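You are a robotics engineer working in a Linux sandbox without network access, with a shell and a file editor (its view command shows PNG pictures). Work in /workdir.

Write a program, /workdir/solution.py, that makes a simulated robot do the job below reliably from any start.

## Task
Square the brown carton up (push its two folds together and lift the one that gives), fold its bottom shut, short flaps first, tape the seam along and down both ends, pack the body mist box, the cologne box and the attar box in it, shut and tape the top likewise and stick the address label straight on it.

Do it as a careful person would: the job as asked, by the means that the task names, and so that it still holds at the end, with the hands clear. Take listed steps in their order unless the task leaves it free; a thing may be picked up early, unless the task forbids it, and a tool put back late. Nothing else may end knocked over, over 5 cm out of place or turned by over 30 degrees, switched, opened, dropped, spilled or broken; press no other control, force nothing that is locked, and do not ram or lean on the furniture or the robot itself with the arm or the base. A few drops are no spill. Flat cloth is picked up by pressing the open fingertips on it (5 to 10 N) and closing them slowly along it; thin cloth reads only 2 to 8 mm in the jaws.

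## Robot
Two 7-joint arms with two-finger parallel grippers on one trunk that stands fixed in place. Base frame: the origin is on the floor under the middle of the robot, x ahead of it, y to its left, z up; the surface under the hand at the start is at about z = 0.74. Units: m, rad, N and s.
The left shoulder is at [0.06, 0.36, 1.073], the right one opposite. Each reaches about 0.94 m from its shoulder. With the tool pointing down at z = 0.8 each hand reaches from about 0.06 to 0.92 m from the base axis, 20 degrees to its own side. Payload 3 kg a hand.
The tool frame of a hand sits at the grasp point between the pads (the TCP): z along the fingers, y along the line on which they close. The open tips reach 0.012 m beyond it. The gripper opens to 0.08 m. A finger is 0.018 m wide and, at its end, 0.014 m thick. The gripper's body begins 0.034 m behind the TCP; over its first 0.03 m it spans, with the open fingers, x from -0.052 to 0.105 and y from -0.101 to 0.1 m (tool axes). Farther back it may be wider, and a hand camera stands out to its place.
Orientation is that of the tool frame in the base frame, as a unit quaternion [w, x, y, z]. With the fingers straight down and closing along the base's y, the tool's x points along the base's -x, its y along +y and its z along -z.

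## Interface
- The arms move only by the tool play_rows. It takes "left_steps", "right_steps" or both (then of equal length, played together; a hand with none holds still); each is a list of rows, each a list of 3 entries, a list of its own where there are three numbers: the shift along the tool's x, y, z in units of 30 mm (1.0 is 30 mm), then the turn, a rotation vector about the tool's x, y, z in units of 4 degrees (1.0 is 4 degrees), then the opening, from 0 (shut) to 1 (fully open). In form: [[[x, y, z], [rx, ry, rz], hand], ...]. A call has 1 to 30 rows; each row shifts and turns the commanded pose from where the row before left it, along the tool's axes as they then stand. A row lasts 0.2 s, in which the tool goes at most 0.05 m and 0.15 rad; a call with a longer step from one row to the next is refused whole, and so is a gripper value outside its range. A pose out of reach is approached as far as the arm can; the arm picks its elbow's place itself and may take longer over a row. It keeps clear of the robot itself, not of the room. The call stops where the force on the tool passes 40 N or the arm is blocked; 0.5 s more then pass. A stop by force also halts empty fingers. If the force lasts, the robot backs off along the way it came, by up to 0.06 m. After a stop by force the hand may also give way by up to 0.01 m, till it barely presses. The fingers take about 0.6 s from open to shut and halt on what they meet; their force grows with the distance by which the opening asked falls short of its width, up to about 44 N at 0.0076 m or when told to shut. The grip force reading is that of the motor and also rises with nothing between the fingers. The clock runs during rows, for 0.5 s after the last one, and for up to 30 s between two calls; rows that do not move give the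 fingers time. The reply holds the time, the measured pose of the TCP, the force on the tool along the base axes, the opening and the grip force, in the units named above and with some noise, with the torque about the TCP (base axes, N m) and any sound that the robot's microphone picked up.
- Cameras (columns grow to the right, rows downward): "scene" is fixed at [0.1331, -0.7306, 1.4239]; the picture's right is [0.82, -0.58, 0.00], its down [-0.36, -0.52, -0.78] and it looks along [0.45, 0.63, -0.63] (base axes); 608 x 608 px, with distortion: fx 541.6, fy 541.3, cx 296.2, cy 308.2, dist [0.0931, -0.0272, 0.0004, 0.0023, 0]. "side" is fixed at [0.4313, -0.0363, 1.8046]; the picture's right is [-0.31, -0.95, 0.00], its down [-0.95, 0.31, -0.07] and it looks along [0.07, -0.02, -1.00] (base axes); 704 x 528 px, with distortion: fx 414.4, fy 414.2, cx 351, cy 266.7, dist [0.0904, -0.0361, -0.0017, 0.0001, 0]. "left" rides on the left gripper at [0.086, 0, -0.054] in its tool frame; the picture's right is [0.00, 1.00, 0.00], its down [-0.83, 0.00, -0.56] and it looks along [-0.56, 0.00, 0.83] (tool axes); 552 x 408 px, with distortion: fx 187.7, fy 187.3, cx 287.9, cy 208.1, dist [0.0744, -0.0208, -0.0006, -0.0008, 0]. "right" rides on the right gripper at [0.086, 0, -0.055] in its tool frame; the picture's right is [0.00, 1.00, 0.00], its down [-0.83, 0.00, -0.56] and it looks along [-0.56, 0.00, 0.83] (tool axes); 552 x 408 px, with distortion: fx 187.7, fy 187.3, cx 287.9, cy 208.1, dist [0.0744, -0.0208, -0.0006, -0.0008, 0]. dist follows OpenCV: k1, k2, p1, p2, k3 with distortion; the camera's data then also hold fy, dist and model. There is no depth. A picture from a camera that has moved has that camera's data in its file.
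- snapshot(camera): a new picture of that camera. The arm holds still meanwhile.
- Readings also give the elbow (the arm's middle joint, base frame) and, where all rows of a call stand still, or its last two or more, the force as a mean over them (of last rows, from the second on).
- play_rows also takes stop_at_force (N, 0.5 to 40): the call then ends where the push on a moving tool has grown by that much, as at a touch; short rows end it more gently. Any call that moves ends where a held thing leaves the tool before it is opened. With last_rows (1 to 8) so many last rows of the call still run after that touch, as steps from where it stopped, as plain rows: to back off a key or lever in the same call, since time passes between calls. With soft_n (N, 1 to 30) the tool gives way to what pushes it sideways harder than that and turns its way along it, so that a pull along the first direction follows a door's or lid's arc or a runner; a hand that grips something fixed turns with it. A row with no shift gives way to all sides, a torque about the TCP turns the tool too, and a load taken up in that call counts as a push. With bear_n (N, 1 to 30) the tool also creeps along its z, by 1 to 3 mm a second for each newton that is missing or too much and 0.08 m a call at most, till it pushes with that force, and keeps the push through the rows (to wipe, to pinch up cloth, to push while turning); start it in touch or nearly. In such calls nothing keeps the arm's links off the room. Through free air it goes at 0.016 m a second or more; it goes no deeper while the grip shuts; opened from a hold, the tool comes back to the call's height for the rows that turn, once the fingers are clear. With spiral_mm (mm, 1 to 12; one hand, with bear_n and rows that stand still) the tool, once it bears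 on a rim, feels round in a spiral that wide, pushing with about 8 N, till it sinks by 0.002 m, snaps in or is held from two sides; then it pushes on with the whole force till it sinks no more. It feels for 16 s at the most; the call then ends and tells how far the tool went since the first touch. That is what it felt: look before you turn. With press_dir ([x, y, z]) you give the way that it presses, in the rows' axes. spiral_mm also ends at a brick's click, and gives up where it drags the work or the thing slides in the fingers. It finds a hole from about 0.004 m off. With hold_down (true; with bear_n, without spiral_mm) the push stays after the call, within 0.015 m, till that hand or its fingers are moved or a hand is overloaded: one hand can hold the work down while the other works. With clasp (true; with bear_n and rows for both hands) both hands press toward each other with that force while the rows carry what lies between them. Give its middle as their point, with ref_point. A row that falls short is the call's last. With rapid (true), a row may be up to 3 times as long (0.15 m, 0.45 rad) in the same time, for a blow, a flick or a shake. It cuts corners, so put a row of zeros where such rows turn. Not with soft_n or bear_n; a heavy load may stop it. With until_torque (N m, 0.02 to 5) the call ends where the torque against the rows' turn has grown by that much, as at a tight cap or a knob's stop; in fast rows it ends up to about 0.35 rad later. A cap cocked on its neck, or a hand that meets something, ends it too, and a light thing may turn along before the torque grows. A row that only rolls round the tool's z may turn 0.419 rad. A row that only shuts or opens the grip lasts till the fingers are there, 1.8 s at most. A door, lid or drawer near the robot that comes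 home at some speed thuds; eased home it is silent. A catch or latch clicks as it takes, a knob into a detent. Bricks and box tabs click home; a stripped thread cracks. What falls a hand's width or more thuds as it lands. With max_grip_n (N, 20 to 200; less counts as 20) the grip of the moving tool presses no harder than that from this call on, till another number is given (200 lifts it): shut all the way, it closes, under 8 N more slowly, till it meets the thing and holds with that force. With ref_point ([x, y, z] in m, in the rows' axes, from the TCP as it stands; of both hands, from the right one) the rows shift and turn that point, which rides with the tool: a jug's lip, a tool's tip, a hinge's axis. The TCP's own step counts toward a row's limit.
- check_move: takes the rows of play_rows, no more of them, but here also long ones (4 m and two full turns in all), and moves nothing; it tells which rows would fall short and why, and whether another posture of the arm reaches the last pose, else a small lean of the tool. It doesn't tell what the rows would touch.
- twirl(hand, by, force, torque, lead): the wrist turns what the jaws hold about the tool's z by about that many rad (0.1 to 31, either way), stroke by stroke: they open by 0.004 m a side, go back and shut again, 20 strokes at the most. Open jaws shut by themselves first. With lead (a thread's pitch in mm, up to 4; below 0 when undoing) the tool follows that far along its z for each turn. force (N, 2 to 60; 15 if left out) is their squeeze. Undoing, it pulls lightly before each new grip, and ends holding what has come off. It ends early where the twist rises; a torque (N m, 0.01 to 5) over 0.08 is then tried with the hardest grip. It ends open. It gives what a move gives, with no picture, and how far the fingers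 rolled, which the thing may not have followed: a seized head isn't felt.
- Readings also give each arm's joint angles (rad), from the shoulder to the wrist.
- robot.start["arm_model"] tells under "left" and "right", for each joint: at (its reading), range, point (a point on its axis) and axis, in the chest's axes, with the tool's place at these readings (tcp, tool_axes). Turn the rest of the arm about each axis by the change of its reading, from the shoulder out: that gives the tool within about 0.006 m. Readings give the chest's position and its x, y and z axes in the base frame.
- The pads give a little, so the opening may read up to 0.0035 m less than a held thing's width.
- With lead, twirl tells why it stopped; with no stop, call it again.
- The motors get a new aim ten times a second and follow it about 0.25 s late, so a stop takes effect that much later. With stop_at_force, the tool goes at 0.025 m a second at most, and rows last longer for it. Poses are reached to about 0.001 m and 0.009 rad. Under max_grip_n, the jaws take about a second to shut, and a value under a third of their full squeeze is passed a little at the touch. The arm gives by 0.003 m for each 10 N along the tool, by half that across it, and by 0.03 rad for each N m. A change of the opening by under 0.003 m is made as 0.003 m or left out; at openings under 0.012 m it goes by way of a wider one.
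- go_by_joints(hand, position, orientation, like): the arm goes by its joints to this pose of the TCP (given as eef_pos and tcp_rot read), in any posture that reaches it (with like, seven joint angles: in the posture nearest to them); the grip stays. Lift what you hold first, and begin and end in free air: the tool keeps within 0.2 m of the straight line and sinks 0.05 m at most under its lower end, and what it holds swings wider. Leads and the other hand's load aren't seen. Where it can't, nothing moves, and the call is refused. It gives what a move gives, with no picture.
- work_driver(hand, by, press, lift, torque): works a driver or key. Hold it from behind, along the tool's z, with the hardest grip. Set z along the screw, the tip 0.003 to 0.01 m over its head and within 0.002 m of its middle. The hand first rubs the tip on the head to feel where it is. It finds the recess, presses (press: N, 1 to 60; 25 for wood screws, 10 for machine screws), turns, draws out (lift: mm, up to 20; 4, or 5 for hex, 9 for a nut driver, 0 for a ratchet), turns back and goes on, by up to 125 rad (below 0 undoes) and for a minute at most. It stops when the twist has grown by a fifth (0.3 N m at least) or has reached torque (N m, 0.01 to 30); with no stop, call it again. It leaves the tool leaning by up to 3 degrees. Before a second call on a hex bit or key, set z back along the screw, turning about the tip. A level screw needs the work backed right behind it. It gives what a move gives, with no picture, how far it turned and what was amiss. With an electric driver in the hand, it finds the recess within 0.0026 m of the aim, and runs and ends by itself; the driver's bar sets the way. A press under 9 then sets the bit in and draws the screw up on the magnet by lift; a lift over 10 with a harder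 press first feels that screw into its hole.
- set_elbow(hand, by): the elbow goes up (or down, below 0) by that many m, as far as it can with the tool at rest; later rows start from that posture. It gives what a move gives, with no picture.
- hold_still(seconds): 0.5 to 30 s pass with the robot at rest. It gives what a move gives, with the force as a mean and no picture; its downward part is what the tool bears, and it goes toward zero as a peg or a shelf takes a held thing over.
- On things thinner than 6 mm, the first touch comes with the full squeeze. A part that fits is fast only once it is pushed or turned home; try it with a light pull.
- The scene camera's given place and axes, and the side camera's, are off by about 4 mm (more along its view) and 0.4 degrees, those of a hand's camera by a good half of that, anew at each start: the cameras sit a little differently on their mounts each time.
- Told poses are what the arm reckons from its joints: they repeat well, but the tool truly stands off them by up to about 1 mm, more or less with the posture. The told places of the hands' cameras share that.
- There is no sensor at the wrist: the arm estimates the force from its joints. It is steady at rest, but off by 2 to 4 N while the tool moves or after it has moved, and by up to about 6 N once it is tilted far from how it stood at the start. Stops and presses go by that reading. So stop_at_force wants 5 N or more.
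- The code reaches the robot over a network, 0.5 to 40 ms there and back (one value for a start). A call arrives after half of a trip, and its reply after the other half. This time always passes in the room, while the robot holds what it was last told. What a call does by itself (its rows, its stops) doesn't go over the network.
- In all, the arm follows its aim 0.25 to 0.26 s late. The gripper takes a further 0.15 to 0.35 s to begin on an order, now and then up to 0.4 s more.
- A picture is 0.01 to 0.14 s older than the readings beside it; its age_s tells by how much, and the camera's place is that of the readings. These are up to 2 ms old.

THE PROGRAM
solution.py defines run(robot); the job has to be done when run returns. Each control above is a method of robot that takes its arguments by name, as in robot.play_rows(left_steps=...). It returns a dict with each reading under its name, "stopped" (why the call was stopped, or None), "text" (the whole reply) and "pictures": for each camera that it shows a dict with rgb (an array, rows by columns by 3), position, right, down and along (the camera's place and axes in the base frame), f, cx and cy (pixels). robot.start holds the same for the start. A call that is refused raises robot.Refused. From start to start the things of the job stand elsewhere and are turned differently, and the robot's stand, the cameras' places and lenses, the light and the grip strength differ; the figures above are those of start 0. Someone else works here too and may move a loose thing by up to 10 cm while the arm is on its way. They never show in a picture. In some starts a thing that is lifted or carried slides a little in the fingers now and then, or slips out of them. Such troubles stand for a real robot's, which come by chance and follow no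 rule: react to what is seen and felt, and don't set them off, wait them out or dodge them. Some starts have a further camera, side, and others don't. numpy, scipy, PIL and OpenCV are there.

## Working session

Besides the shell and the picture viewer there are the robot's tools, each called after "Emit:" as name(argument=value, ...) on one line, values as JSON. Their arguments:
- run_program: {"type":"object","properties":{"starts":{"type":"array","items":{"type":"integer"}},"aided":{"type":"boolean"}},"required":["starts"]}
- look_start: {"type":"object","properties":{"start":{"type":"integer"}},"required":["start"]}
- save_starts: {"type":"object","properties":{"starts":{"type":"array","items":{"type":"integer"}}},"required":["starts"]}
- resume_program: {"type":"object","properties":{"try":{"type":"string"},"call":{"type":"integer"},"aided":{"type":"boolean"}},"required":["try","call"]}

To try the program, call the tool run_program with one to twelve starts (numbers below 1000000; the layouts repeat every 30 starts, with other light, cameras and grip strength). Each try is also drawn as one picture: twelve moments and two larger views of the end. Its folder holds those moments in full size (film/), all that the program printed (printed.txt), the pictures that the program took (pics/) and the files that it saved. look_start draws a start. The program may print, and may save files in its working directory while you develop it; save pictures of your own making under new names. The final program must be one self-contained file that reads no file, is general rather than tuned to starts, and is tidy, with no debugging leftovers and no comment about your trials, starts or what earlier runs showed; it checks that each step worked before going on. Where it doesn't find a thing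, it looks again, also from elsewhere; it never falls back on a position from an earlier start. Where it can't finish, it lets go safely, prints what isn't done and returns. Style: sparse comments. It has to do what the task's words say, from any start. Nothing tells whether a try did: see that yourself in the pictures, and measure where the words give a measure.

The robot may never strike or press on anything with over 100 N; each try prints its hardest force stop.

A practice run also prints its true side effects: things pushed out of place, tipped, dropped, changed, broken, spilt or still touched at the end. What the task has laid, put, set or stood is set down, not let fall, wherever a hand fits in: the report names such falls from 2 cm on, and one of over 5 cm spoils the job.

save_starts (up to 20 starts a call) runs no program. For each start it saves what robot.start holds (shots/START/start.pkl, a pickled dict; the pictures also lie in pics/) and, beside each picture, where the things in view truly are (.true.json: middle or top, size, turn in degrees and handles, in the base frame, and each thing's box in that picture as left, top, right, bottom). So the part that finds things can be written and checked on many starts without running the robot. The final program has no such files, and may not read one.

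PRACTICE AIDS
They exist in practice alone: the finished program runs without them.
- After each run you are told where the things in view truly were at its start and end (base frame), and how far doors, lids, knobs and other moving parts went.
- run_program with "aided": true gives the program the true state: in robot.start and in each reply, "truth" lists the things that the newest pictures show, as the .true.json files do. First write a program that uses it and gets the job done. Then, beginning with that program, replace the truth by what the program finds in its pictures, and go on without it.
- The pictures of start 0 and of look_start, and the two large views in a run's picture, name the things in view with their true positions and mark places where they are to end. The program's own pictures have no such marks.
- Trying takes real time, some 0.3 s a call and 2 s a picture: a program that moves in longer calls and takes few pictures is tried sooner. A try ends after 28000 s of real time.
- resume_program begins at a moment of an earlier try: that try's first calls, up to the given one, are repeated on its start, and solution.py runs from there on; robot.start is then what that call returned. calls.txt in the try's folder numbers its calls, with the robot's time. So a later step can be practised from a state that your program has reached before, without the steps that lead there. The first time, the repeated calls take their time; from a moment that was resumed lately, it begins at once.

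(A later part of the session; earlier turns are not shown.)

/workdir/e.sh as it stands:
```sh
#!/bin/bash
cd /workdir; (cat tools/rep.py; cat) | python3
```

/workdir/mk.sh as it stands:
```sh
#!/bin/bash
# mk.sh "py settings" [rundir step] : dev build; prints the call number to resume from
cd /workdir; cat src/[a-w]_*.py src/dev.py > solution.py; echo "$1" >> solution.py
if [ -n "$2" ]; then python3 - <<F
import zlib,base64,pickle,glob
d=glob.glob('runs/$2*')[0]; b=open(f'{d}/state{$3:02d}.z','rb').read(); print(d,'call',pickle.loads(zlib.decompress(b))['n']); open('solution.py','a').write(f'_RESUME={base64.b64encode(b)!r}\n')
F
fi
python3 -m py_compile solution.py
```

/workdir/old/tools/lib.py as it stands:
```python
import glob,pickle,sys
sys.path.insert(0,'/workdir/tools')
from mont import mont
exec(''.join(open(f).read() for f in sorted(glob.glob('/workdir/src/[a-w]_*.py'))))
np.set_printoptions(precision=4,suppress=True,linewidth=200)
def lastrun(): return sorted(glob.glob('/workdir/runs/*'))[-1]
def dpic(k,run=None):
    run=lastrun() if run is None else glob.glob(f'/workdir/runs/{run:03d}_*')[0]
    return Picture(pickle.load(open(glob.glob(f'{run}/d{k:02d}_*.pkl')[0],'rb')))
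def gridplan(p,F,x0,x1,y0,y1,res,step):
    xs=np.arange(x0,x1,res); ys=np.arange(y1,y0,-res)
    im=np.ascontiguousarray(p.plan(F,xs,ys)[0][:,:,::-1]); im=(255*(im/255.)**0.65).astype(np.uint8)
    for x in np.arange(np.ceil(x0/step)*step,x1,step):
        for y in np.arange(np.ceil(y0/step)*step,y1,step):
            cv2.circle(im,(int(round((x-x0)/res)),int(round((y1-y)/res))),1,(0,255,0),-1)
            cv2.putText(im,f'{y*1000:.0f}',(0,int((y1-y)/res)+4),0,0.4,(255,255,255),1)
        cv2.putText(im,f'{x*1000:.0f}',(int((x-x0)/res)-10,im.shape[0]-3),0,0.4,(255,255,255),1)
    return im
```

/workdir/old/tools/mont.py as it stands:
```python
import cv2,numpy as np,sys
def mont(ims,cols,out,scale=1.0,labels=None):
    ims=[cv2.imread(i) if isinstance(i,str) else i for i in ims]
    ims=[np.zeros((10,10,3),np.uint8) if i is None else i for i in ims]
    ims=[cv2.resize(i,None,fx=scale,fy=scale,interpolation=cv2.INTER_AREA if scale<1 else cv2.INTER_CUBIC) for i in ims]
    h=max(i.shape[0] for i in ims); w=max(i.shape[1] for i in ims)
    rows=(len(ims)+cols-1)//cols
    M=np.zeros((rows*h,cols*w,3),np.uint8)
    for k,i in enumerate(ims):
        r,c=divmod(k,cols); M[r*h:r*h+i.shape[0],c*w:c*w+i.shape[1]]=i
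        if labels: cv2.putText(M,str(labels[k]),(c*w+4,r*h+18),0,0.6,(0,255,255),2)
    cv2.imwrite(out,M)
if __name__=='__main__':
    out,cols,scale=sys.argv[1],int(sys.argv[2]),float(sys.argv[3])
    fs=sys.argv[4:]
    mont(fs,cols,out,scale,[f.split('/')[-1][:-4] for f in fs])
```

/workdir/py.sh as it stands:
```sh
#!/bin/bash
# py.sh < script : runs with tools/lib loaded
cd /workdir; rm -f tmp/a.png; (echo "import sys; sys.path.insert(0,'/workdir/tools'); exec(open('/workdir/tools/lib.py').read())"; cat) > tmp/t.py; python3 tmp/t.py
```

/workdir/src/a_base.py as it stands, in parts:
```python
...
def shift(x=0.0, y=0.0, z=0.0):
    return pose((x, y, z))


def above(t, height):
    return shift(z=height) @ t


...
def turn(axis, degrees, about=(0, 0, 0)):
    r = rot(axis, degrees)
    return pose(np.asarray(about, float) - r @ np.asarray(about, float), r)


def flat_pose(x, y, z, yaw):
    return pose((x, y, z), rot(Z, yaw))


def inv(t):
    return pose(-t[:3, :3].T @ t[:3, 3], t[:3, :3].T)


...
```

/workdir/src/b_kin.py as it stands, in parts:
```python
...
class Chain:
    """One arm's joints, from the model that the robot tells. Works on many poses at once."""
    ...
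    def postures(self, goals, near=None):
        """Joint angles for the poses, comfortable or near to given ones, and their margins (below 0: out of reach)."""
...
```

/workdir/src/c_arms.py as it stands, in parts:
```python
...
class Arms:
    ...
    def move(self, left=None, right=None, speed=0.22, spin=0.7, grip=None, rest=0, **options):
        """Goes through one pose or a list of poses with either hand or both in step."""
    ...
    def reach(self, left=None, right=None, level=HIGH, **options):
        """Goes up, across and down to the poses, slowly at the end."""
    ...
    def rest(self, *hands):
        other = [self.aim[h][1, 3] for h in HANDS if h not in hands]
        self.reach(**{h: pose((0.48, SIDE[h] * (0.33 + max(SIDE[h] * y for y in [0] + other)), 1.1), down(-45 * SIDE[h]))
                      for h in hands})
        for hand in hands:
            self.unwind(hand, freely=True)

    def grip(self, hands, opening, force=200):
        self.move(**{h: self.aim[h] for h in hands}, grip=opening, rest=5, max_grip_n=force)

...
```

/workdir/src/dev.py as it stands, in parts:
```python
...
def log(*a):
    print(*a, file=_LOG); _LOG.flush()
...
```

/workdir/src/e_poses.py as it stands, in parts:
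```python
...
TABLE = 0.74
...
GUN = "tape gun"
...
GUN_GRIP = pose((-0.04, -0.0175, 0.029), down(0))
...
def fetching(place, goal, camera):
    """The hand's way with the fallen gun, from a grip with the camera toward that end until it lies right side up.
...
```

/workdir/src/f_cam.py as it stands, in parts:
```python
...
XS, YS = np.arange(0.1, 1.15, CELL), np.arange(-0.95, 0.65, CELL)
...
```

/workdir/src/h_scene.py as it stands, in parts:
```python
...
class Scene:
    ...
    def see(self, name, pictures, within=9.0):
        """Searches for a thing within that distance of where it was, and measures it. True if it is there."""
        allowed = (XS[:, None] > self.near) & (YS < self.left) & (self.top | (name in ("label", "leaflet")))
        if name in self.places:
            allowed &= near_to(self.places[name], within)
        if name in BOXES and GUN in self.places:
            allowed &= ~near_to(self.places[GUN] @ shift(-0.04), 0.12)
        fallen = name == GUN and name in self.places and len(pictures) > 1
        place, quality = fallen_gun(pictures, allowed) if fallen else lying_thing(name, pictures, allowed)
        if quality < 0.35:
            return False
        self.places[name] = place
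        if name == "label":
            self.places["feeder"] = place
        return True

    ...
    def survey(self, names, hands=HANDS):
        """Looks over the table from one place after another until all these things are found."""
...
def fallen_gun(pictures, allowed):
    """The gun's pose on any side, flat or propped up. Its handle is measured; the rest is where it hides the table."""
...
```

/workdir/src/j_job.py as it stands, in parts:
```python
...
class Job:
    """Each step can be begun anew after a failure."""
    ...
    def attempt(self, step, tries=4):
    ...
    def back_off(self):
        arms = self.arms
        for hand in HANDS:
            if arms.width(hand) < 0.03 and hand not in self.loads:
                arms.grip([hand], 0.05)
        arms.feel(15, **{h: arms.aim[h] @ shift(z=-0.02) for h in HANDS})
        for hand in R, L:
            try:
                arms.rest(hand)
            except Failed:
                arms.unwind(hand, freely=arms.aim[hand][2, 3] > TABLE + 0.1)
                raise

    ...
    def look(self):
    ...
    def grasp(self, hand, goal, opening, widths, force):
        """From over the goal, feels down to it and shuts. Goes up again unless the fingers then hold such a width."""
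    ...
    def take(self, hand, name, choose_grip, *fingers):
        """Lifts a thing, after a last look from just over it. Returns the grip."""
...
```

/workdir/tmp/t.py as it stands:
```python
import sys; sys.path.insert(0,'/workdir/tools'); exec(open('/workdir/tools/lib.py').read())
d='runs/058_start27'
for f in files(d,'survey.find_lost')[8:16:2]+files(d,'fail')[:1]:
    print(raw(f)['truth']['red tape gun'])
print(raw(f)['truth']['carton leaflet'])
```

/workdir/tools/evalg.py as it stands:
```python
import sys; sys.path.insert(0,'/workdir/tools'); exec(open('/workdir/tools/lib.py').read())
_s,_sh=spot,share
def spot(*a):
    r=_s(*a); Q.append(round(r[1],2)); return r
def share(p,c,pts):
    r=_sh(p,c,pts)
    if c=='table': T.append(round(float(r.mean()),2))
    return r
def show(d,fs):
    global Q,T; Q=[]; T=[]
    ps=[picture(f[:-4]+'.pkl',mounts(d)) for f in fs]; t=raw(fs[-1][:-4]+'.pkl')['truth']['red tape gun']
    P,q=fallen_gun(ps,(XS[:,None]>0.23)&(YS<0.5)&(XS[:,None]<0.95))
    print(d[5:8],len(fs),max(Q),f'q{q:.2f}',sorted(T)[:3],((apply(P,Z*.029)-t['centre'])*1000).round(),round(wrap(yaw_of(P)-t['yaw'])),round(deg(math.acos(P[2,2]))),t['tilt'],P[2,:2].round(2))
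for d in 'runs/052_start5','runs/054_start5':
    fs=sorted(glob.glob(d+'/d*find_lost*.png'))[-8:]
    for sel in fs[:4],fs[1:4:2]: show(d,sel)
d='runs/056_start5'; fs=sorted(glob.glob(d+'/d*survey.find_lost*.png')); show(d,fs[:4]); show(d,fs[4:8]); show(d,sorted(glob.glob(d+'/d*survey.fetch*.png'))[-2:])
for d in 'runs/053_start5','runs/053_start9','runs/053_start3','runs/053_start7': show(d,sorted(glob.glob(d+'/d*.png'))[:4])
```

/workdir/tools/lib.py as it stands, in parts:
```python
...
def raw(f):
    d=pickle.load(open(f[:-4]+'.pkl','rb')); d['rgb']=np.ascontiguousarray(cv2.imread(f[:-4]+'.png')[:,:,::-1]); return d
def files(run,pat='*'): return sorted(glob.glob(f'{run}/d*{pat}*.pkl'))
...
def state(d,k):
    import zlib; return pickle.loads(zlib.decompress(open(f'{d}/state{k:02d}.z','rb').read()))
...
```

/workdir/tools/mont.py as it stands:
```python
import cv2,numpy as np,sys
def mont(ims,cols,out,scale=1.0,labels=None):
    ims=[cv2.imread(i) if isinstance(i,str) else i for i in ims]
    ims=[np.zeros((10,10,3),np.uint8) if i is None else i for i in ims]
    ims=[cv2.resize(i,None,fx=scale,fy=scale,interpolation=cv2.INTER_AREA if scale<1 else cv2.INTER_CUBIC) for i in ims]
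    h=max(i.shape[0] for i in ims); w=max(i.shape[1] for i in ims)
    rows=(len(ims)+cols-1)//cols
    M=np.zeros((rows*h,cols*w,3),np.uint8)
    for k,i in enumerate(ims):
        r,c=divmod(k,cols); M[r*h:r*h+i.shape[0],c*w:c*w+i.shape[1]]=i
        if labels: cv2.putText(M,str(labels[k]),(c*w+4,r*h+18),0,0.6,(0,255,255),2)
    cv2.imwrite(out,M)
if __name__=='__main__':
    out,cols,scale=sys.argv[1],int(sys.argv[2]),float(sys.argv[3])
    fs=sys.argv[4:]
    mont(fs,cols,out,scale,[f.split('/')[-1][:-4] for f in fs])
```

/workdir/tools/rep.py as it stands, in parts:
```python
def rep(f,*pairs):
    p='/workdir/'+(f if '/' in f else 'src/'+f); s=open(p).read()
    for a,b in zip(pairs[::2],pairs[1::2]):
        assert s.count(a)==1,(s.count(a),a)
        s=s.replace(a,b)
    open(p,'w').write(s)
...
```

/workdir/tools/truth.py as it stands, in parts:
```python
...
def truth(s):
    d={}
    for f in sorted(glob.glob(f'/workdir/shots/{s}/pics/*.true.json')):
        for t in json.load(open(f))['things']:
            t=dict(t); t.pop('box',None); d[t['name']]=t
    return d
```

```bash
cd /workdir && ./e.sh <<'E'
rep('j_job.py',"arms.aim[h] @ shift(z=-0.02) for h in HANDS})","arms.aim[h] @ shift(z=-0.04) for h in HANDS})")
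E
grep -n "GUN_GRIP\b *=\|^HANDLE\|^HUB\|^ROLLER" src/*.py; ./py.sh <<'E'
st=state('runs/058_start27',0)['start']
ch=Chain(st['arm_model'][R],st['chest position'])
for yaw in range(-180,180,30):
    T=flat_pose(0.5,-0.52,TABLE+0.165,yaw)@turn(Y,100)@GUN_GRIP
    q,m=ch.postures([T,T@shift(z=-0.15)]); print(yaw,m,q[0].round(1))
E
```

```text
src/e_poses.py:20:HANDLE = vec(-0.088, -0.0178, 0.0303)
src/e_poses.py:21:HUB = vec(0.0356, 0.0093, 0.054)
src/e_poses.py:22:ROLLER = vec(0.1363, -0.0485, 0.029)
src/e_poses.py:23:GUN_GRIP = pose((-0.04, -0.0175, 0.029), down(0))
-180 [-9.8257 -7.8181] [-1.5  0.6  0.4  3.  -1.1 -0.6  2.2]
-150 [0.4988 0.5024] [ 0.9 -1.  -1.9  2.7  1.3  0.9  0.2]
-120 [1.0321 0.9634] [-0.7  0.5 -0.3  2.2  1.3  2.   0.3]
-90 [0.8992 0.3227] [-0.7  0.8 -0.2  1.8  1.   2.2  0.4]
-60 [ 0.4561 -1.0813] [-0.7  1.  -0.   1.3  0.7  2.5  0.5]
-30 [-0.3195 -2.1765] [-0.5  1.4  0.   0.5  0.3  3.   0.3]
0 [-0.0174 -1.8492] [-0.1  1.3 -0.2  0.8 -0.5  2.7 -0.6]
30 [ 0.5659 -0.7216] [ 0.1  1.  -0.2  1.4 -0.8  2.3 -0.6]
60 [1.0061 0.5329] [ 0.2  0.7 -0.1  1.8 -1.1  2.  -0.5]
90 [0.9766 1.076 ] [ 0.2  0.5 -0.   2.3 -1.4  1.8 -0.4]
120 [0.481  0.4822] [ 0.2  0.3  0.   2.7 -1.9  1.7 -0.2]
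150 [ 0.1233 -0.8572] [ 0.   0.2 -0.1  2.9 -2.7  1.7  0. ]
```

```bash
cd /workdir && cat > tmp/hook.py <<'E'
def _droptest(job):
    arms = job.arms; job.look(); arms.rest(*HANDS)
    for roll, pitch, yaw, x, y, z in (80, 0, 30, .54, -.46, 0.105), (0, 104, -120, .56, -.45, 0.165), (-85, -15, -150, .54, -.5, 0.125), (0, 104, 90, .52, -.68, 0.165):
        try:
            job.take(R, GUN, lambda: GUN_GRIP, 0.06, (0.017, 0.027), 200); home = job.homes[GUN]
            T = flat_pose(x, y, TABLE + z, yaw) @ turn(Y, pitch) @ turn(X, roll) @ GUN_GRIP
            arms.reach(right=T); arms.grip([R], 0.08); arms.move(right=T @ shift(z=-0.08 - 0.1 * (pitch > 0))); log('@DROPPED', roll, job.arms.robot.truth['red tape gun'])
        except Failed as e: log('!PREP', str(e)[:60]); arms.grip([R], 0.08)
        job.loads.clear(); job.lost = [GUN]; job.back_off()
        try: job.attempt(job.find_lost)
        except Failed as e: log('!GAVEUP', e); return
Job.steps = lambda self: [('drop', lambda: _droptest(self))]
E
./mk.sh "_FAILS=3
$(cat tmp/hook.py)"
```

```text
(no output)
```

Emit:
run_program(starts=[27], aided=true)

```text
start 27: the program ran to its end; ended at 150 s after 91 calls; force stops 0; side effects: none; picture: runs/059_start27/film.png
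truly, at the start (base frame, m): brown carton middle [0.42, -0.178, 0.742], turned -66.0 degrees; body mist box middle [0.481, 0.156, 0.758], turned -20.0 degrees; brown carton inside top [0.379, -0.196, 0.813], turned -66.0 degrees; cologne box middle [0.364, 0.192, 0.758], turned -170.0 degrees; attar box middle [0.486, 0.021, 0.758], turned 97.0 degrees; address label middle [0.634, 0.032, 0.815], turned -118.0 degrees; brown carton back top flap middle [0.556, -0.269, 0.751], turned to 0.0 degrees (shut 90.0, open 0.0); label feeder middle [0.672, 0.012, 0.777], turned -118.0 degrees; brown carton right top flap middle [0.565, -0.298, 0.744], turned to -0.0 degrees (shut 90.0, open 0.0); brown carton back wall middle [0.478, -0.305, 0.751], turned to 178.0 degrees (shut 90.0, open 0.0); brown carton right wall middle [0.49, -0.333, 0.744], turned to 2.0 degrees (shut 90.0, open 0.0); brown carton front top flap middle [0.498, -0.142, 0.742], turned to 0.0 degrees (shut 90.0, open 0.0); brown carton left top flap middle [0.482, -0.116, 0.748], turned to 0.0 degrees (shut 90.0, open 0.0); carton leaflet middle [0.869, -0.384, 0.873], turned -86.0 degrees; brown carton left wall middle [0.407, -0.15, 0.748], turned to 2.0 degrees (shut 90.0, open 0.0); brown carton back bottom flap middle [0.399, -0.341, 0.751], turned to 0.0 degrees (shut 90.0, open 0.0)
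truly, at the end (base frame, m): brown carton middle [0.42, -0.178, 0.742], turned -66.0 degrees; body mist box middle [0.481, 0.156, 0.758], turned -20.0 degrees; brown carton inside top [0.379, -0.196, 0.813], turned -66.0 degrees; cologne box middle [0.364, 0.192, 0.758], turned -170.0 degrees; attar box middle [0.486, 0.021, 0.758], turned 97.0 degrees; address label middle [0.634, 0.032, 0.815], turned -118.0 degrees; brown carton left top flap middle [0.482, -0.116, 0.748], turned to 0.0 degrees (shut 90.0, open 0.0); label feeder middle [0.672, 0.012, 0.777], turned -118.0 degrees; brown carton front top flap middle [0.498, -0.142, 0.742], turned to 0.0 degrees (shut 90.0, open 0.0); brown carton left wall middle [0.407, -0.15, 0.748], turned to 2.0 degrees (shut 90.0, open 0.0); brown carton left bottom flap middle [0.332, -0.184, 0.748], turned to 0.0 degrees (shut 90.0, open 0.0)
truly, parts that move: brown carton back top flap turns from 90 (shut) to 0 (open) degrees: 0 at the start, 0 to 0 on the way, 0 at the end; brown carton right top flap turns from 90 (shut) to 0 (open) degrees: -0 at the start, -0 to -0 on the way, -0 at the end; brown carton back wall turns from 90 (shut) to 0 (open) degrees: 178 at the start, 178 to 178 on the way, 178 at the end; brown carton right wall turns from 90 (shut) to 0 (open) degrees: 2 at the start, 2 to 2 on the way, 2 at the end; brown carton front top flap turns from 90 (shut) to 0 (open) degrees: 0 at the start, 0 to 0 on the way, 0 at the end; brown carton left top flap turns from 90 (shut) to 0 (open) degrees: 0 at the start, 0 to 0 on the way, 0 at the end; brown carton left wall turns from 90 (shut) to 0 (open) degrees: 2 at the start, 2 to 2 on the way, 2 at the end; brown carton back bottom flap turns from 90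 (shut) to 0 (open) degrees: 0 at the start, 0 to 0 on the way, 0 at the end
Stopped at 0 drop Failed('not found: tape gun')
```

```bash
cd /workdir && sed -n '/DROPPED/,$p' runs/059_start27/log.txt | grep -E "gun=|@|^!" | cut -c1-230 | head -30;  python3 tools/mont.py tmp/a.png 3 0.8 runs/059_start27/d008*.png runs/059_start27/d010*.png runs/059_start27/d014*.png
```

```text
@DROPPED 80 {'name': 'red tape gun', 'centre': [0.597, -0.545, 0.827], 'size': [0.307, 0.125, 0.058], 'yaw': 44.0, 'tilt': 82, 'foot_top_z': [0.736, 0.919], 'handles': [[0.53, -0.613, 0.827]]}
!#22 back_off t=54.0 L[0.48,0.3307,1.1309] F[-1,0,0] w0.08 R[0.5739,-0.5983,0.8509] F[2,-1,-3] w0.08 right hand out of reach, approached as far as the arm can: row 7 (row 7: the arm is stretched; short by 0.003 m and 0.0 rad) | gu
#23 back_off t=56.0 R[0.5607,-0.5905,1.0511] F[2,-2,1] w0.0798 | gun=[653,-526,899]y39t90
#30 survey.find_lost t=67.2 L[0.6194,0.3521,1.1186] F[1,-1,-1] w0.08 R[0.6189,-0.5445,1.1197] F[0,0,0] w0.0798 | eaflet=[886,-382,873]y-84t0 gun=[777,-490,823]y-165t90
@see tape gun s0.17 0.23 0.25 0.08 s0.16 0.15 0.16 0.09 s0.21 0.14 0.18 0.13 NOT SEEN
!FAILED not found: tape gun find_lost survey
@see tape gun s0.17 0.22 0.23 0.06 s0.17 0.15 0.22 0.09 s0.21 0.08 0.16 0.08 NOT SEEN
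!FAILED not found: tape gun find_lost survey
@see tape gun s0.16 0.22 0.19 0.07 s0.16 0.11 0.07 0.09 s0.24 0.16 0.25 0.10 NOT SEEN
!FAILED not found: tape gun find_lost survey
@see tape gun s0.17 0.22 0.20 0.12 s0.17 0.18 0.23 0.09 s0.24 0.16 0.27 0.08 NOT SEEN
!FAILED not found: tape gun find_lost survey
!STOP 0 KeyError(Failed('not found: tape gun'))
```

View /workdir/tmp/a.png

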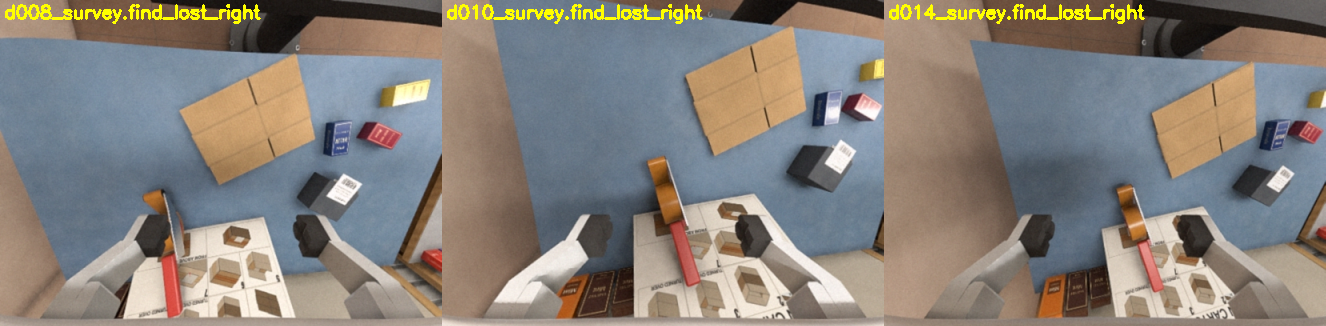

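```bash
cd /workdir && cat > tmp/hook.py <<'E'
def _droptest(job):
    arms = job.arms; job.look(); arms.rest(*HANDS)
    for roll, pitch, yaw, x, y, z in (0, 104, -120, .56, -.45, 0.165), (25, 90, 90, .42, -.5, 0.17), (-25, 90, 90, .62, -.5, 0.17), (0, 104, 90, .52, -.68, 0.165), (20, 70, 100, .5, -.55, 0.3):
        try:
            job.take(R, GUN, lambda: GUN_GRIP, 0.06, (0.017, 0.027), 200); home = job.homes[GUN]
            T = flat_pose(x, y, TABLE + z, yaw) @ turn(X, roll) @ turn(Y, pitch) @ GUN_GRIP
            arms.reach(right=T); arms.grip([R], 0.08); arms.move(right=T @ shift(z=-0.16)); log('@DROPPED', roll, job.arms.robot.truth['red tape gun'])
        except Failed as e: log('!PREP', str(e)[:60]); arms.grip([R], 0.08)
        job.loads.clear(); job.lost = [GUN]; job.back_off()
        try: job.attempt(job.find_lost, 2)
        except Failed as e: log('!GAVEUP', e); return
Job.steps = lambda self: [('drop', lambda: _droptest(self))]
E
./mk.sh "_FAILS=3
$(cat tmp/hook.py)"
```

```text
(no output)
```

Emit:
run_program(starts=[27], aided=true)

```text
start 27: the program ran to its end; ended at 427 s after 236 calls; force stops 0; side effects: none; picture: runs/060_start27/film.png
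truly, at the start (base frame, m): brown carton middle [0.42, -0.178, 0.742], turned -66.0 degrees; body mist box middle [0.481, 0.156, 0.758], turned -20.0 degrees; brown carton inside top [0.379, -0.196, 0.813], turned -66.0 degrees; cologne box middle [0.364, 0.192, 0.758], turned -170.0 degrees; attar box middle [0.486, 0.021, 0.758], turned 97.0 degrees; address label middle [0.634, 0.032, 0.815], turned -118.0 degrees; brown carton back top flap middle [0.556, -0.269, 0.751], turned to 0.0 degrees (shut 90.0, open 0.0); label feeder middle [0.672, 0.012, 0.777], turned -118.0 degrees; brown carton right top flap middle [0.565, -0.298, 0.744], turned to -0.0 degrees (shut 90.0, open 0.0); brown carton back wall middle [0.478, -0.305, 0.751], turned to 178.0 degrees (shut 90.0, open 0.0); brown carton right wall middle [0.49, -0.333, 0.744], turned to 2.0 degrees (shut 90.0, open 0.0); brown carton front top flap middle [0.498, -0.142, 0.742], turned to 0.0 degrees (shut 90.0, open 0.0); brown carton left top flap middle [0.482, -0.116, 0.748], turned to 0.0 degrees (shut 90.0, open 0.0); carton leaflet middle [0.869, -0.384, 0.873], turned -86.0 degrees; brown carton left wall middle [0.407, -0.15, 0.748], turned to 2.0 degrees (shut 90.0, open 0.0); brown carton back bottom flap middle [0.399, -0.341, 0.751], turned to 0.0 degrees (shut 90.0, open 0.0)
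truly, at the end (base frame, m): brown carton middle [0.42, -0.153, 0.744], turned -70.0 degrees; body mist box middle [0.481, 0.156, 0.758], turned -20.0 degrees; brown carton inside top [0.378, -0.169, 0.816], turned -70.0 degrees; cologne box middle [0.364, 0.192, 0.758], turned -170.0 degrees; attar box middle [0.486, 0.021, 0.758], turned 97.0 degrees; address label middle [0.634, 0.032, 0.815], turned -118.0 degrees; red tape gun middle [0.588, -0.359, 0.817], turned -39.0 degrees; brown carton back wall middle [0.467, -0.285, 0.75], turned to 178.0 degrees (shut 90.0, open 0.0); brown carton right wall middle [0.477, -0.313, 0.743], turned to 2.0 degrees (shut 90.0, open 0.0); brown carton back bottom flap middle [0.386, -0.314, 0.749], turned to 0.4 degrees (shut 90.0, open 0.0); brown carton back top flap middle [0.548, -0.256, 0.749], turned to 0.4 degrees (shut 90.0, open 0.0); brown carton right bottom flap middle [0.399, -0.34, 0.743], turned to -0.0 degrees (shut 90.0, open 0.0); brown carton front bottom flap middle [0.339, -0.182, 0.744], turned to 0.2 degrees (shut 90.0, open 0.0); brown carton left wall middle [0.41, -0.124, 0.751], turned to 2.0 degrees (shut 90.0, open 0.0); brown carton front top flap middle [0.501, -0.124, 0.744], turned to 0.1 degrees (shut 90.0, open 0.0); brown carton left bottom flap middle [0.332, -0.152, 0.751], turned to 0.2 degrees (shut 90.0, open 0.0)
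truly, parts that move: brown carton back top flap turns from 90 (shut) to 0 (open) degrees: 0 at the start, 0 to 0.4 on the way, 0.4 at the end; brown carton right top flap turns from 90 (shut) to 0 (open) degrees: -0 at the start, -0 to 0.1 on the way, 0 at the end; brown carton back wall turns from 90 (shut) to 0 (open) degrees: 178 at the start, 178 to 178 on the way, 178 at the end; brown carton right wall turns from 90 (shut) to 0 (open) degrees: 2 at the start, 2 to 2 on the way, 2 at the end; brown carton front top flap turns from 90 (shut) to 0 (open) degrees: 0 at the start, 0 to 0.1 on the way, 0.1 at the end; brown carton left top flap turns from 90 (shut) to 0 (open) degrees: 0 at the start, 0 to 0.3 on the way, 0.3 at the end; brown carton left wall turns from 90 (shut) to 0 (open) degrees: 2 at the start, 2 to 2 on the way, 2 at the end; brown carton back bottom flap turns from 90 (shut) to 0 (open) degrees: 0 at the start, 0 to 0.5 on the way, 0.4 at the end
```

```bash
cd /workdir && sed -n '/DROPPED/,$p' runs/060_start27/log.txt | grep -E "gun=|@|^!" | sed -E "s/L\[[^]]*\] F\[[^]]*\] w[0-9.]* //; s/'name.*centre'//; s/'size[^]]*\]//; s/ s0\.[0-9]+ [0-9. s]*\(/ (/" | cut -c1-170 | head -70
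```

```text
@DROPPED 0 {: [0.454, -0.544, 0.824], , 'yaw': 79.0, 'tilt': 90, 'foot_top_z': [0.681, 0.966], 'handles': [[0.442, -0.607, 0.894]]}
#22 back_off t=55.5 R[0.4296,-0.6414,0.8887] F[3,-1,-2] w0.0796 | gun=[452,-556,819]y79t90
#23 back_off t=57.2 R[0.4294,-0.6409,1.0497] F[2,-2,-2] w0.0796 | gun=[437,-646,789]y80t90
@see tape gun (0.459,-0.650,81) err 22,-4,0.7
#43 grasp.fetch_gun t=94.6 R[0.4094,-0.7752,0.7618] F[1,0,2] w0.0342 | gun=[433,-645,789]y79t90
#44 fetch_gun.find_lost t=95.7 R[0.4095,-0.7748,0.8007] F[1,-1,-2] w0.034 | gun=[431,-641,798]y81t90
#46 fetch_gun.find_lost t=98.4 R[0.4132,-0.7753,0.8099] F[1,-2,-3] w0.034 | gun=[388,-642,801]y95t51
#48 fetch_gun.find_lost t=102.6 R[0.4134,-0.7767,0.8027] F[2,-1,2] w0.08 | gun=[443,-651,769]y63t0
@see tape gun (0.440,-0.650,63) err -3,1,0.3
#63 grasp.fetch_gun t=129.7 R[0.4385,-0.6929,0.7737] F[-3,1,2] w0.022 | gun=[440,-650,769]y63t0
#64 fetch_gun.find_lost t=133.2 R[0.439,-0.6923,1.0103] F[-2,-1,-3] w0.022 | gun=[441,-650,1006]y63t0
#65 fetch_gun.find_lost t=135.6 R[0.5312,-0.5552,1.0096] F[-1,-1,-3] w0.022 | gun=[571,-540,1006]y-3t1
#66 fetch_gun.find_lost t=140.2 R[0.5303,-0.5555,0.79] F[-1,0,-4] w0.022 | gun=[570,-540,786]y-3t1
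#67 fetch_gun.find_lost t=141.7 R[0.5315,-0.555,0.7738] F[-2,1,4] w0.022 | gun=[571,-540,770]y-3t1
@see tape gun (0.567,-0.540,-3) err -4,0,-0.2
@see tape gun (0.571,-0.540,-4) err -0,0,-0.5
@still_there 24 tape gun right 0.87 True
#86 take t=171.3 R[0.5296,-0.5543,0.7881] F[0,-2,-5] w0.022 | gun=[571,-539,789]y-4t0
#87  t=173.4 R[0.5305,-0.5537,1.0495] F[-2,0,-4] w0.022 | gun=[572,-539,1050]y-4t0
#88  t=177.9 R[0.4532,-0.4695,1.0501] F[-3,-1,-6] w0.022 | gun=[421,-468,1020]y178t89
#89  t=179.6 R[0.453,-0.4696,0.9384] F[-4,-1,-5] w0.022 | gun=[420,-468,909]y179t90
#90  t=181.9 R[0.453,-0.4697,0.9387] F[-4,-1,-2] w0.08 | gun=[440,-467,899]y180t90
#91  t=184.0 R[0.4525,-0.3102,0.9386] F[-3,-1,-4] w0.08 | gun=[427,-423,876]y-124t90
@DROPPED 25 {: [0.427, -0.423, 0.876], , 'yaw': -124.0, 'tilt': 90, 'foot_top_z': [0.735, 1.018], 'handles': [[0.475, -0.352, 0.918]]}
#92 back_off t=187.1 R[0.4529,-0.2708,0.9388] F[-4,-2,-4] w0.08 | carton=[420,-155,745]y-70t2 gun=[420,-431,791]y-120t88
@see tape gun (0.439,-0.450,-122) err 19,-19,-1.9
#114 grasp.fetch_gun t=218.8 R[0.4817,-0.321,0.7719] F[-2,0,2] w0.0338 | gun=[416,-429,791]y-121t89
#115 fetch_gun.find_lost t=219.9 R[0.4819,-0.321,0.8117] F[-1,0,-3] w0.0338 | carton=[420,-154,742]y-70t0 gun=[413,-430,812]y-122t90
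#117 fetch_gun.find_lost t=222.8 R[0.4861,-0.3234,0.8207] F[0,-1,-3] w0.0338 | gun=[409,-427,814]y-129t48
#118 fetch_gun.find_lost t=223.9 R[0.4862,-0.3228,0.811] F[0,-1,1] w0.0338 | gun=[408,-426,809]y-129t48
#119 fetch_gun.find_lost t=226.2 R[0.4856,-0.3232,0.8102] F[0,-1,0] w0.08 | carton=[420,-153,745]y-71t2 gun=[426,-426,774]y-128t5
@see tape gun (0.425,-0.426,-128) err -1,0,0.3
#133 grasp.fetch_gun t=250.5 R[0.434,-0.3837,0.7791] F[-2,-1,0] w0.022 | gun=[423,-425,776]y-127t2
#134 fetch_gun.find_lost t=254.0 R[0.4348,-0.3836,1.0097] F[0,0,-4] w0.022 | gun=[425,-425,1007]y-127t3
#135 fetch_gun.find_lost t=257.3 R[0.529,-0.5327,1.0089] F[-1,-1,-3] w0.022 | gun=[571,-539,1007]y-33t1
#136 fetch_gun.find_lost t=261.8 R[0.5275,-0.5326,0.7888] F[-1,-1,-3] w0.022 | gun=[570,-539,787]y-33t1
#137 fetch_gun.find_lost t=263.5 R[0.5282,-0.5323,0.77] F[-2,-2,1] w0.022 | gun=[570,-539,769]y-33t0
@see tape gun (0.569,-0.539,-33) err -2,0,-0.2
#153 fetch_gun.find_lost t=297.1 R[0.525,-0.5301,1.0083] F[-1,-2,-5] w0.022 | gun=[571,-539,1006]y-33t0
#154 fetch_gun.find_lost t=298.5 R[0.5305,-0.5543,1.0082] F[-2,-1,-2] w0.022 | gun=[575,-539,1007]y-3t0
#155 fetch_gun.find_lost t=303.0 R[0.5298,-0.5542,0.7884] F[-2,0,-2] w0.022 | gun=[574,-539,787]y-3t0
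#156 fetch_gun.find_lost t=304.6 R[0.5294,-0.5543,0.7704] F[0,0,2] w0.022 | gun=[573,-539,769]y-3t0
@see tape gun (0.570,-0.539,-3) err -3,-0,0.2
@see tape gun (0.574,-0.539,-3) err 1,0,-0.0
@still_there 46 tape gun right 0.97 True
#174 grasp.take t=331.0 R[0.5318,-0.5522,0.7673] F[-1,-1,3] w0.022 | gun=[573,-536,769]y-2t0
#175 take t=332.1 R[0.5316,-0.552,0.7866] F[0,-2,-3] w0.022 | gun=[573,-536,788]y-2t0
#176  t=334.3 R[0.533,-0.5527,1.0479] F[0,-1,-3] w0.022 | gun=[575,-537,1049]y-3t0
#177  t=337.8 R[0.6183,-0.4683,1.0483] F[-3,-1,-6] w0.022 | gun=[620,-466,1003]y1t90
#178  t=339.6 R[0.6182,-0.4686,0.952] F[-4,-1,-5] w0.022 | gun=[619,-466,907]y2t89
#179  t=341.9 R[0.6177,-0.4688,0.9514] F[-5,-1,-2] w0.08 | eaflet=[887,-380,873]y-83t0 gun=[660,-468,830]y1t90
#180  t=343.2 R[0.6171,-0.3089,0.9516] F[-2,-2,0] w0.0798 | eaflet=[889,-380,873]y-83t0 gun=[664,-416,827]y-29t90
@DROPPED -25 {: [0.664, -0.416, 0.827], , 'yaw': -29.0, 'tilt': 90, 'foot_top_z': [0.671, 0.983], 'handles': [[0.621, -0.392, 0.908]]}
@see tape gun (0.760,-0.498,-39) err 96,-82,-10.3
#199 fetch_gun.find_lost t=371.1 R[0.678,-0.3877,0.8568] F[2,-2,19] w0.0796 | gun=[603,-382,799]y-29t90
#200 grasp.fetch_gun t=372.2 R[0.6752,-0.3876,0.831] F[-2,-1,0] w0.0696 | gun=[587,-360,818]y-36t90
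!#201 grasp.fetch_gun t=373.7 R[0.6751,-0.3883,0.8196] F[-2,-1,0] w0.0696 stopped in row 5 (right hand): the force on the tool changed by as much as was asked; the comman
@see tape gun (0.904,0.547,87) err 316,906,-53.9
!#212 fetch_gun.find_lost t=392.7 R[0.6899,0.1521,1.0674] F[0,-1,0] w0.0796 right hand out of reach, approached as far as the arm can: row 22 (row 22: the arm is stretche
!FAILED a pose was out of reach find_lost fetch_gun reach travel
!#215 back_off.let_go t=396.0 R[0.6887,0.1446,1.0884] F[0,0,1] w0.0796 right hand out of reach, approached as far as the arm can: row 6 (row 6: the arm is stretched; shor
@see tape gun s0.23 0.45 0.44 0.41 s0.27 0.45 0.44 0.42 s0.21 0.44 0.45 0.45 NOT SEEN
!FAILED not found: tape gun find_lost survey
!GAVEUP not found: tape gun
```

```bash
cd /workdir && python3 tools/evalg.py 2>&1 | head -7; cat > tmp/hook.py <<'E'
def _droptest(job):
    arms = job.arms; job.look(); arms.rest(*HANDS)
    for roll, pitch, yaw, x, y, z, to in (0, 104, -120, .56, -.45, 0.165, (0.5, -0.62, 30)), (0, 104, -120, .56, -.45, 0.165, (0.5, -0.55, 130)):
        try:
            job.take(R, GUN, lambda: GUN_GRIP, 0.06, (0.017, 0.027), 200); home = job.homes[GUN]
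            T = flat_pose(x, y, TABLE + z, yaw) @ turn(X, roll) @ turn(Y, pitch) @ GUN_GRIP
            arms.reach(right=T); arms.grip([R], 0.08); arms.move(right=T @ shift(z=-0.16)); job.loads.clear(); job.back_off()
            job.scene.survey([GUN], [R]); place = job.scene.places[GUN]
            if abs(place[2, 1]) > 0.7:
                grip = max((fetching(place, home, c)[0] for c in (X, -X)), key=lambda g: arms.chains[R].postures(g)[1][0]); s = np.sign(place[2, 1])
                arms.reach(right=above(grip, 0.05), grip=0.08); job.grasp(R, grip, 0.07, (0.017, 0.036), 200)
                arms.reach(right=flat_pose(*to[:2], TABLE + 0.1, to[2]) @ turn(X, s * 135) @ inv(place) @ grip, level=TABLE + 0.15); arms.grip([R], 0.08)
            log('@DROPPED', roll, job.arms.robot.truth['red tape gun'])
        except Failed as e: log('!PREP', str(e)[:60]); arms.grip([R], 0.08)
        job.loads.clear(); job.lost = [GUN]; job.back_off()
        try: job.attempt(job.find_lost, 2)
        except Failed as e: log('!GAVEUP', e); return
Job.steps = lambda self: [('drop', lambda: _droptest(self))]
E
./e.sh <<'E'
rep('h_scene.py',"place, quality = fallen_gun(pictures, allowed) if","place, quality = fallen_gun(pictures, allowed & (YS < 0.3)) if")
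E
./mk.sh "_FAILS=3
$(cat tmp/hook.py)"; cat > g.sh <<'E'
#!/bin/bash
d=$(ls -d /workdir/runs/${1}* | tail -1); sed -n "/${2:-DROPPED}/,\$p" $d/log.txt | grep -E "gun=|@|^!" | sed -E "s/L\[[^]]*\] F\[[^]]*\] w[0-9.]* //; s/'name.*centre'//; s/'size[^]]*\]//; s/ s0\.[0-9]+ [0-9. s]*\(/ (/; s/.find_lost//; s/ t=[0-9.]+//; s/'foot.*//; s/(\.[0-9]{3})[0-9]/\1/g" | cut -c1-150
E
chmod +x g.sh
```

```text
052 4 0.58 q0.68 [0.0, 0.01, 0.05] [-3. -4. 14.] 0 12 24 [-0.22 -0.  ]
052 2 0.67 q0.81 [0.05, 0.09, 0.12] [ -3.   6. -12.] -3 24 24 [-0.41 -0.  ]
054 4 0.71 q0.90 [0.01, 0.01, 0.01] [ 0. -0. -3.] 0 178 176 [0.03 0.  ]
054 2 0.71 q0.93 [0.0, 0.0, 0.0] [-0. -0. -4.] 0 178 176 [0.03 0.  ]
056 4 0.75 q0.95 [0.01, 0.01, 0.01] [0. 1. 2.] 0 1 0 [0.01 0.  ]
056 4 0.64 q0.71 [0.19, 0.19, 0.19] [4. 2. 2.] 0 90 90 [0.1  0.99]
056 2 0.7 q0.46 [0.29, 0.3, 0.3] [ 22.  34. -22.] 7 26 90 [-0.44  0.  ]
```

Emit:
run_program(starts=[27], aided=true)

```text
start 27: the program ran to its end; ended at 135 s after 74 calls; force stops 0; side effects: none; picture: runs/061_start27/film.png
truly, at the start (base frame, m): brown carton middle [0.42, -0.178, 0.742], turned -66.0 degrees; body mist box middle [0.481, 0.156, 0.758], turned -20.0 degrees; brown carton inside top [0.379, -0.196, 0.813], turned -66.0 degrees; cologne box middle [0.364, 0.192, 0.758], turned -170.0 degrees; attar box middle [0.486, 0.021, 0.758], turned 97.0 degrees; address label middle [0.634, 0.032, 0.815], turned -118.0 degrees; brown carton back top flap middle [0.556, -0.269, 0.751], turned to 0.0 degrees (shut 90.0, open 0.0); label feeder middle [0.672, 0.012, 0.777], turned -118.0 degrees; brown carton right top flap middle [0.565, -0.298, 0.744], turned to -0.0 degrees (shut 90.0, open 0.0); brown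 carton back wall middle [0.478, -0.305, 0.751], turned to 178.0 degrees (shut 90.0, open 0.0); brown carton right wall middle [0.49, -0.333, 0.744], turned to 2.0 degrees (shut 90.0, open 0.0); brown carton front top flap middle [0.498, -0.142, 0.742], turned to 0.0 degrees (shut 90.0, open 0.0); brown carton left top flap middle [0.482, -0.116, 0.748], turned to 0.0 degrees (shut 90.0, open 0.0); carton leaflet middle [0.869, -0.384, 0.873], turned -86.0 degrees; brown carton left wall middle [0.407, -0.15, 0.748], turned to 2.0 degrees (shut 90.0, open 0.0); brown carton back bottom flap middle [0.399, -0.341, 0.751], turned to 0.0 degrees (shut 90.0, open 0.0)
truly, at the end (base frame, m): brown carton middle [0.425, -0.164, 0.742], turned -70.0 degrees; body mist box middle [0.481, 0.156, 0.758], turned -20.0 degrees; brown carton inside top [0.383, -0.179, 0.814], turned -70.0 degrees; cologne box middle [0.364, 0.192, 0.758], turned -170.0 degrees; attar box middle [0.486, 0.021, 0.758], turned 97.0 degrees; address label middle [0.634, 0.032, 0.815], turned -118.0 degrees; brown carton back wall middle [0.473, -0.295, 0.751], turned to 178.0 degrees (shut 90.0, open 0.0); red tape gun middle [0.415, -0.521, 0.827], turned 140.0 degrees; brown carton right wall middle [0.484, -0.323, 0.744], turned to 2.0 degrees (shut 90.0, open 0.0); brown carton back bottom flap middle [0.392, -0.325, 0.75], turned to 0.6 degrees (shut 90.0, open 0.0); brown carton back top flap middle [0.554, -0.265, 0.751], turned to 0.0 degrees (shut 90.0, open 0.0); brown carton right bottom flap middle [0.406, -0.352, 0.744], turned to -0.1 degrees (shut 90.0, open 0.0); brown carton right top flap middle [0.561, -0.295, 0.744], turned to 0.0 degrees (shut 90.0, open 0.0); brown carton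 front bottom flap middle [0.344, -0.194, 0.742], turned to 0.0 degrees (shut 90.0, open 0.0); brown carton left wall middle [0.414, -0.136, 0.748], turned to 2.0 degrees (shut 90.0, open 0.0); brown carton front top flap middle [0.506, -0.134, 0.742], turned to 0.0 degrees (shut 90.0, open 0.0)
truly, parts that move: brown carton back top flap turns from 90 (shut) to 0 (open) degrees: 0 at the start, 0 to 0 on the way, 0 at the end; brown carton right top flap turns from 90 (shut) to 0 (open) degrees: -0 at the start, -0 to -0 on the way, 0 at the end; brown carton back wall turns from 90 (shut) to 0 (open) degrees: 178 at the start, 178 to 178 on the way, 178 at the end; brown carton right wall turns from 90 (shut) to 0 (open) degrees: 2 at the start, 2 to 2 on the way, 2 at the end; brown carton front top flap turns from 90 (shut) to 0 (open) degrees: 0 at the start, 0 to 0 on the way, 0 at the end; brown carton left top flap turns from 90 (shut) to 0 (open) degrees: 0 at the start, 0 to 0 on the way, 0 at the end; brown carton left wall turns from 90 (shut) to 0 (open) degrees: 2 at the start, 2 to 2 on the way, 2 at the end; brown carton back bottom flap turns from 90 (shut) to 0 (open) degrees: 0 at the start, 0 to 0.6 on the way, 0.6 at the end
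```

```bash
cd /workdir && ./g.sh 061 | head -44
```

```text
(no output)
```

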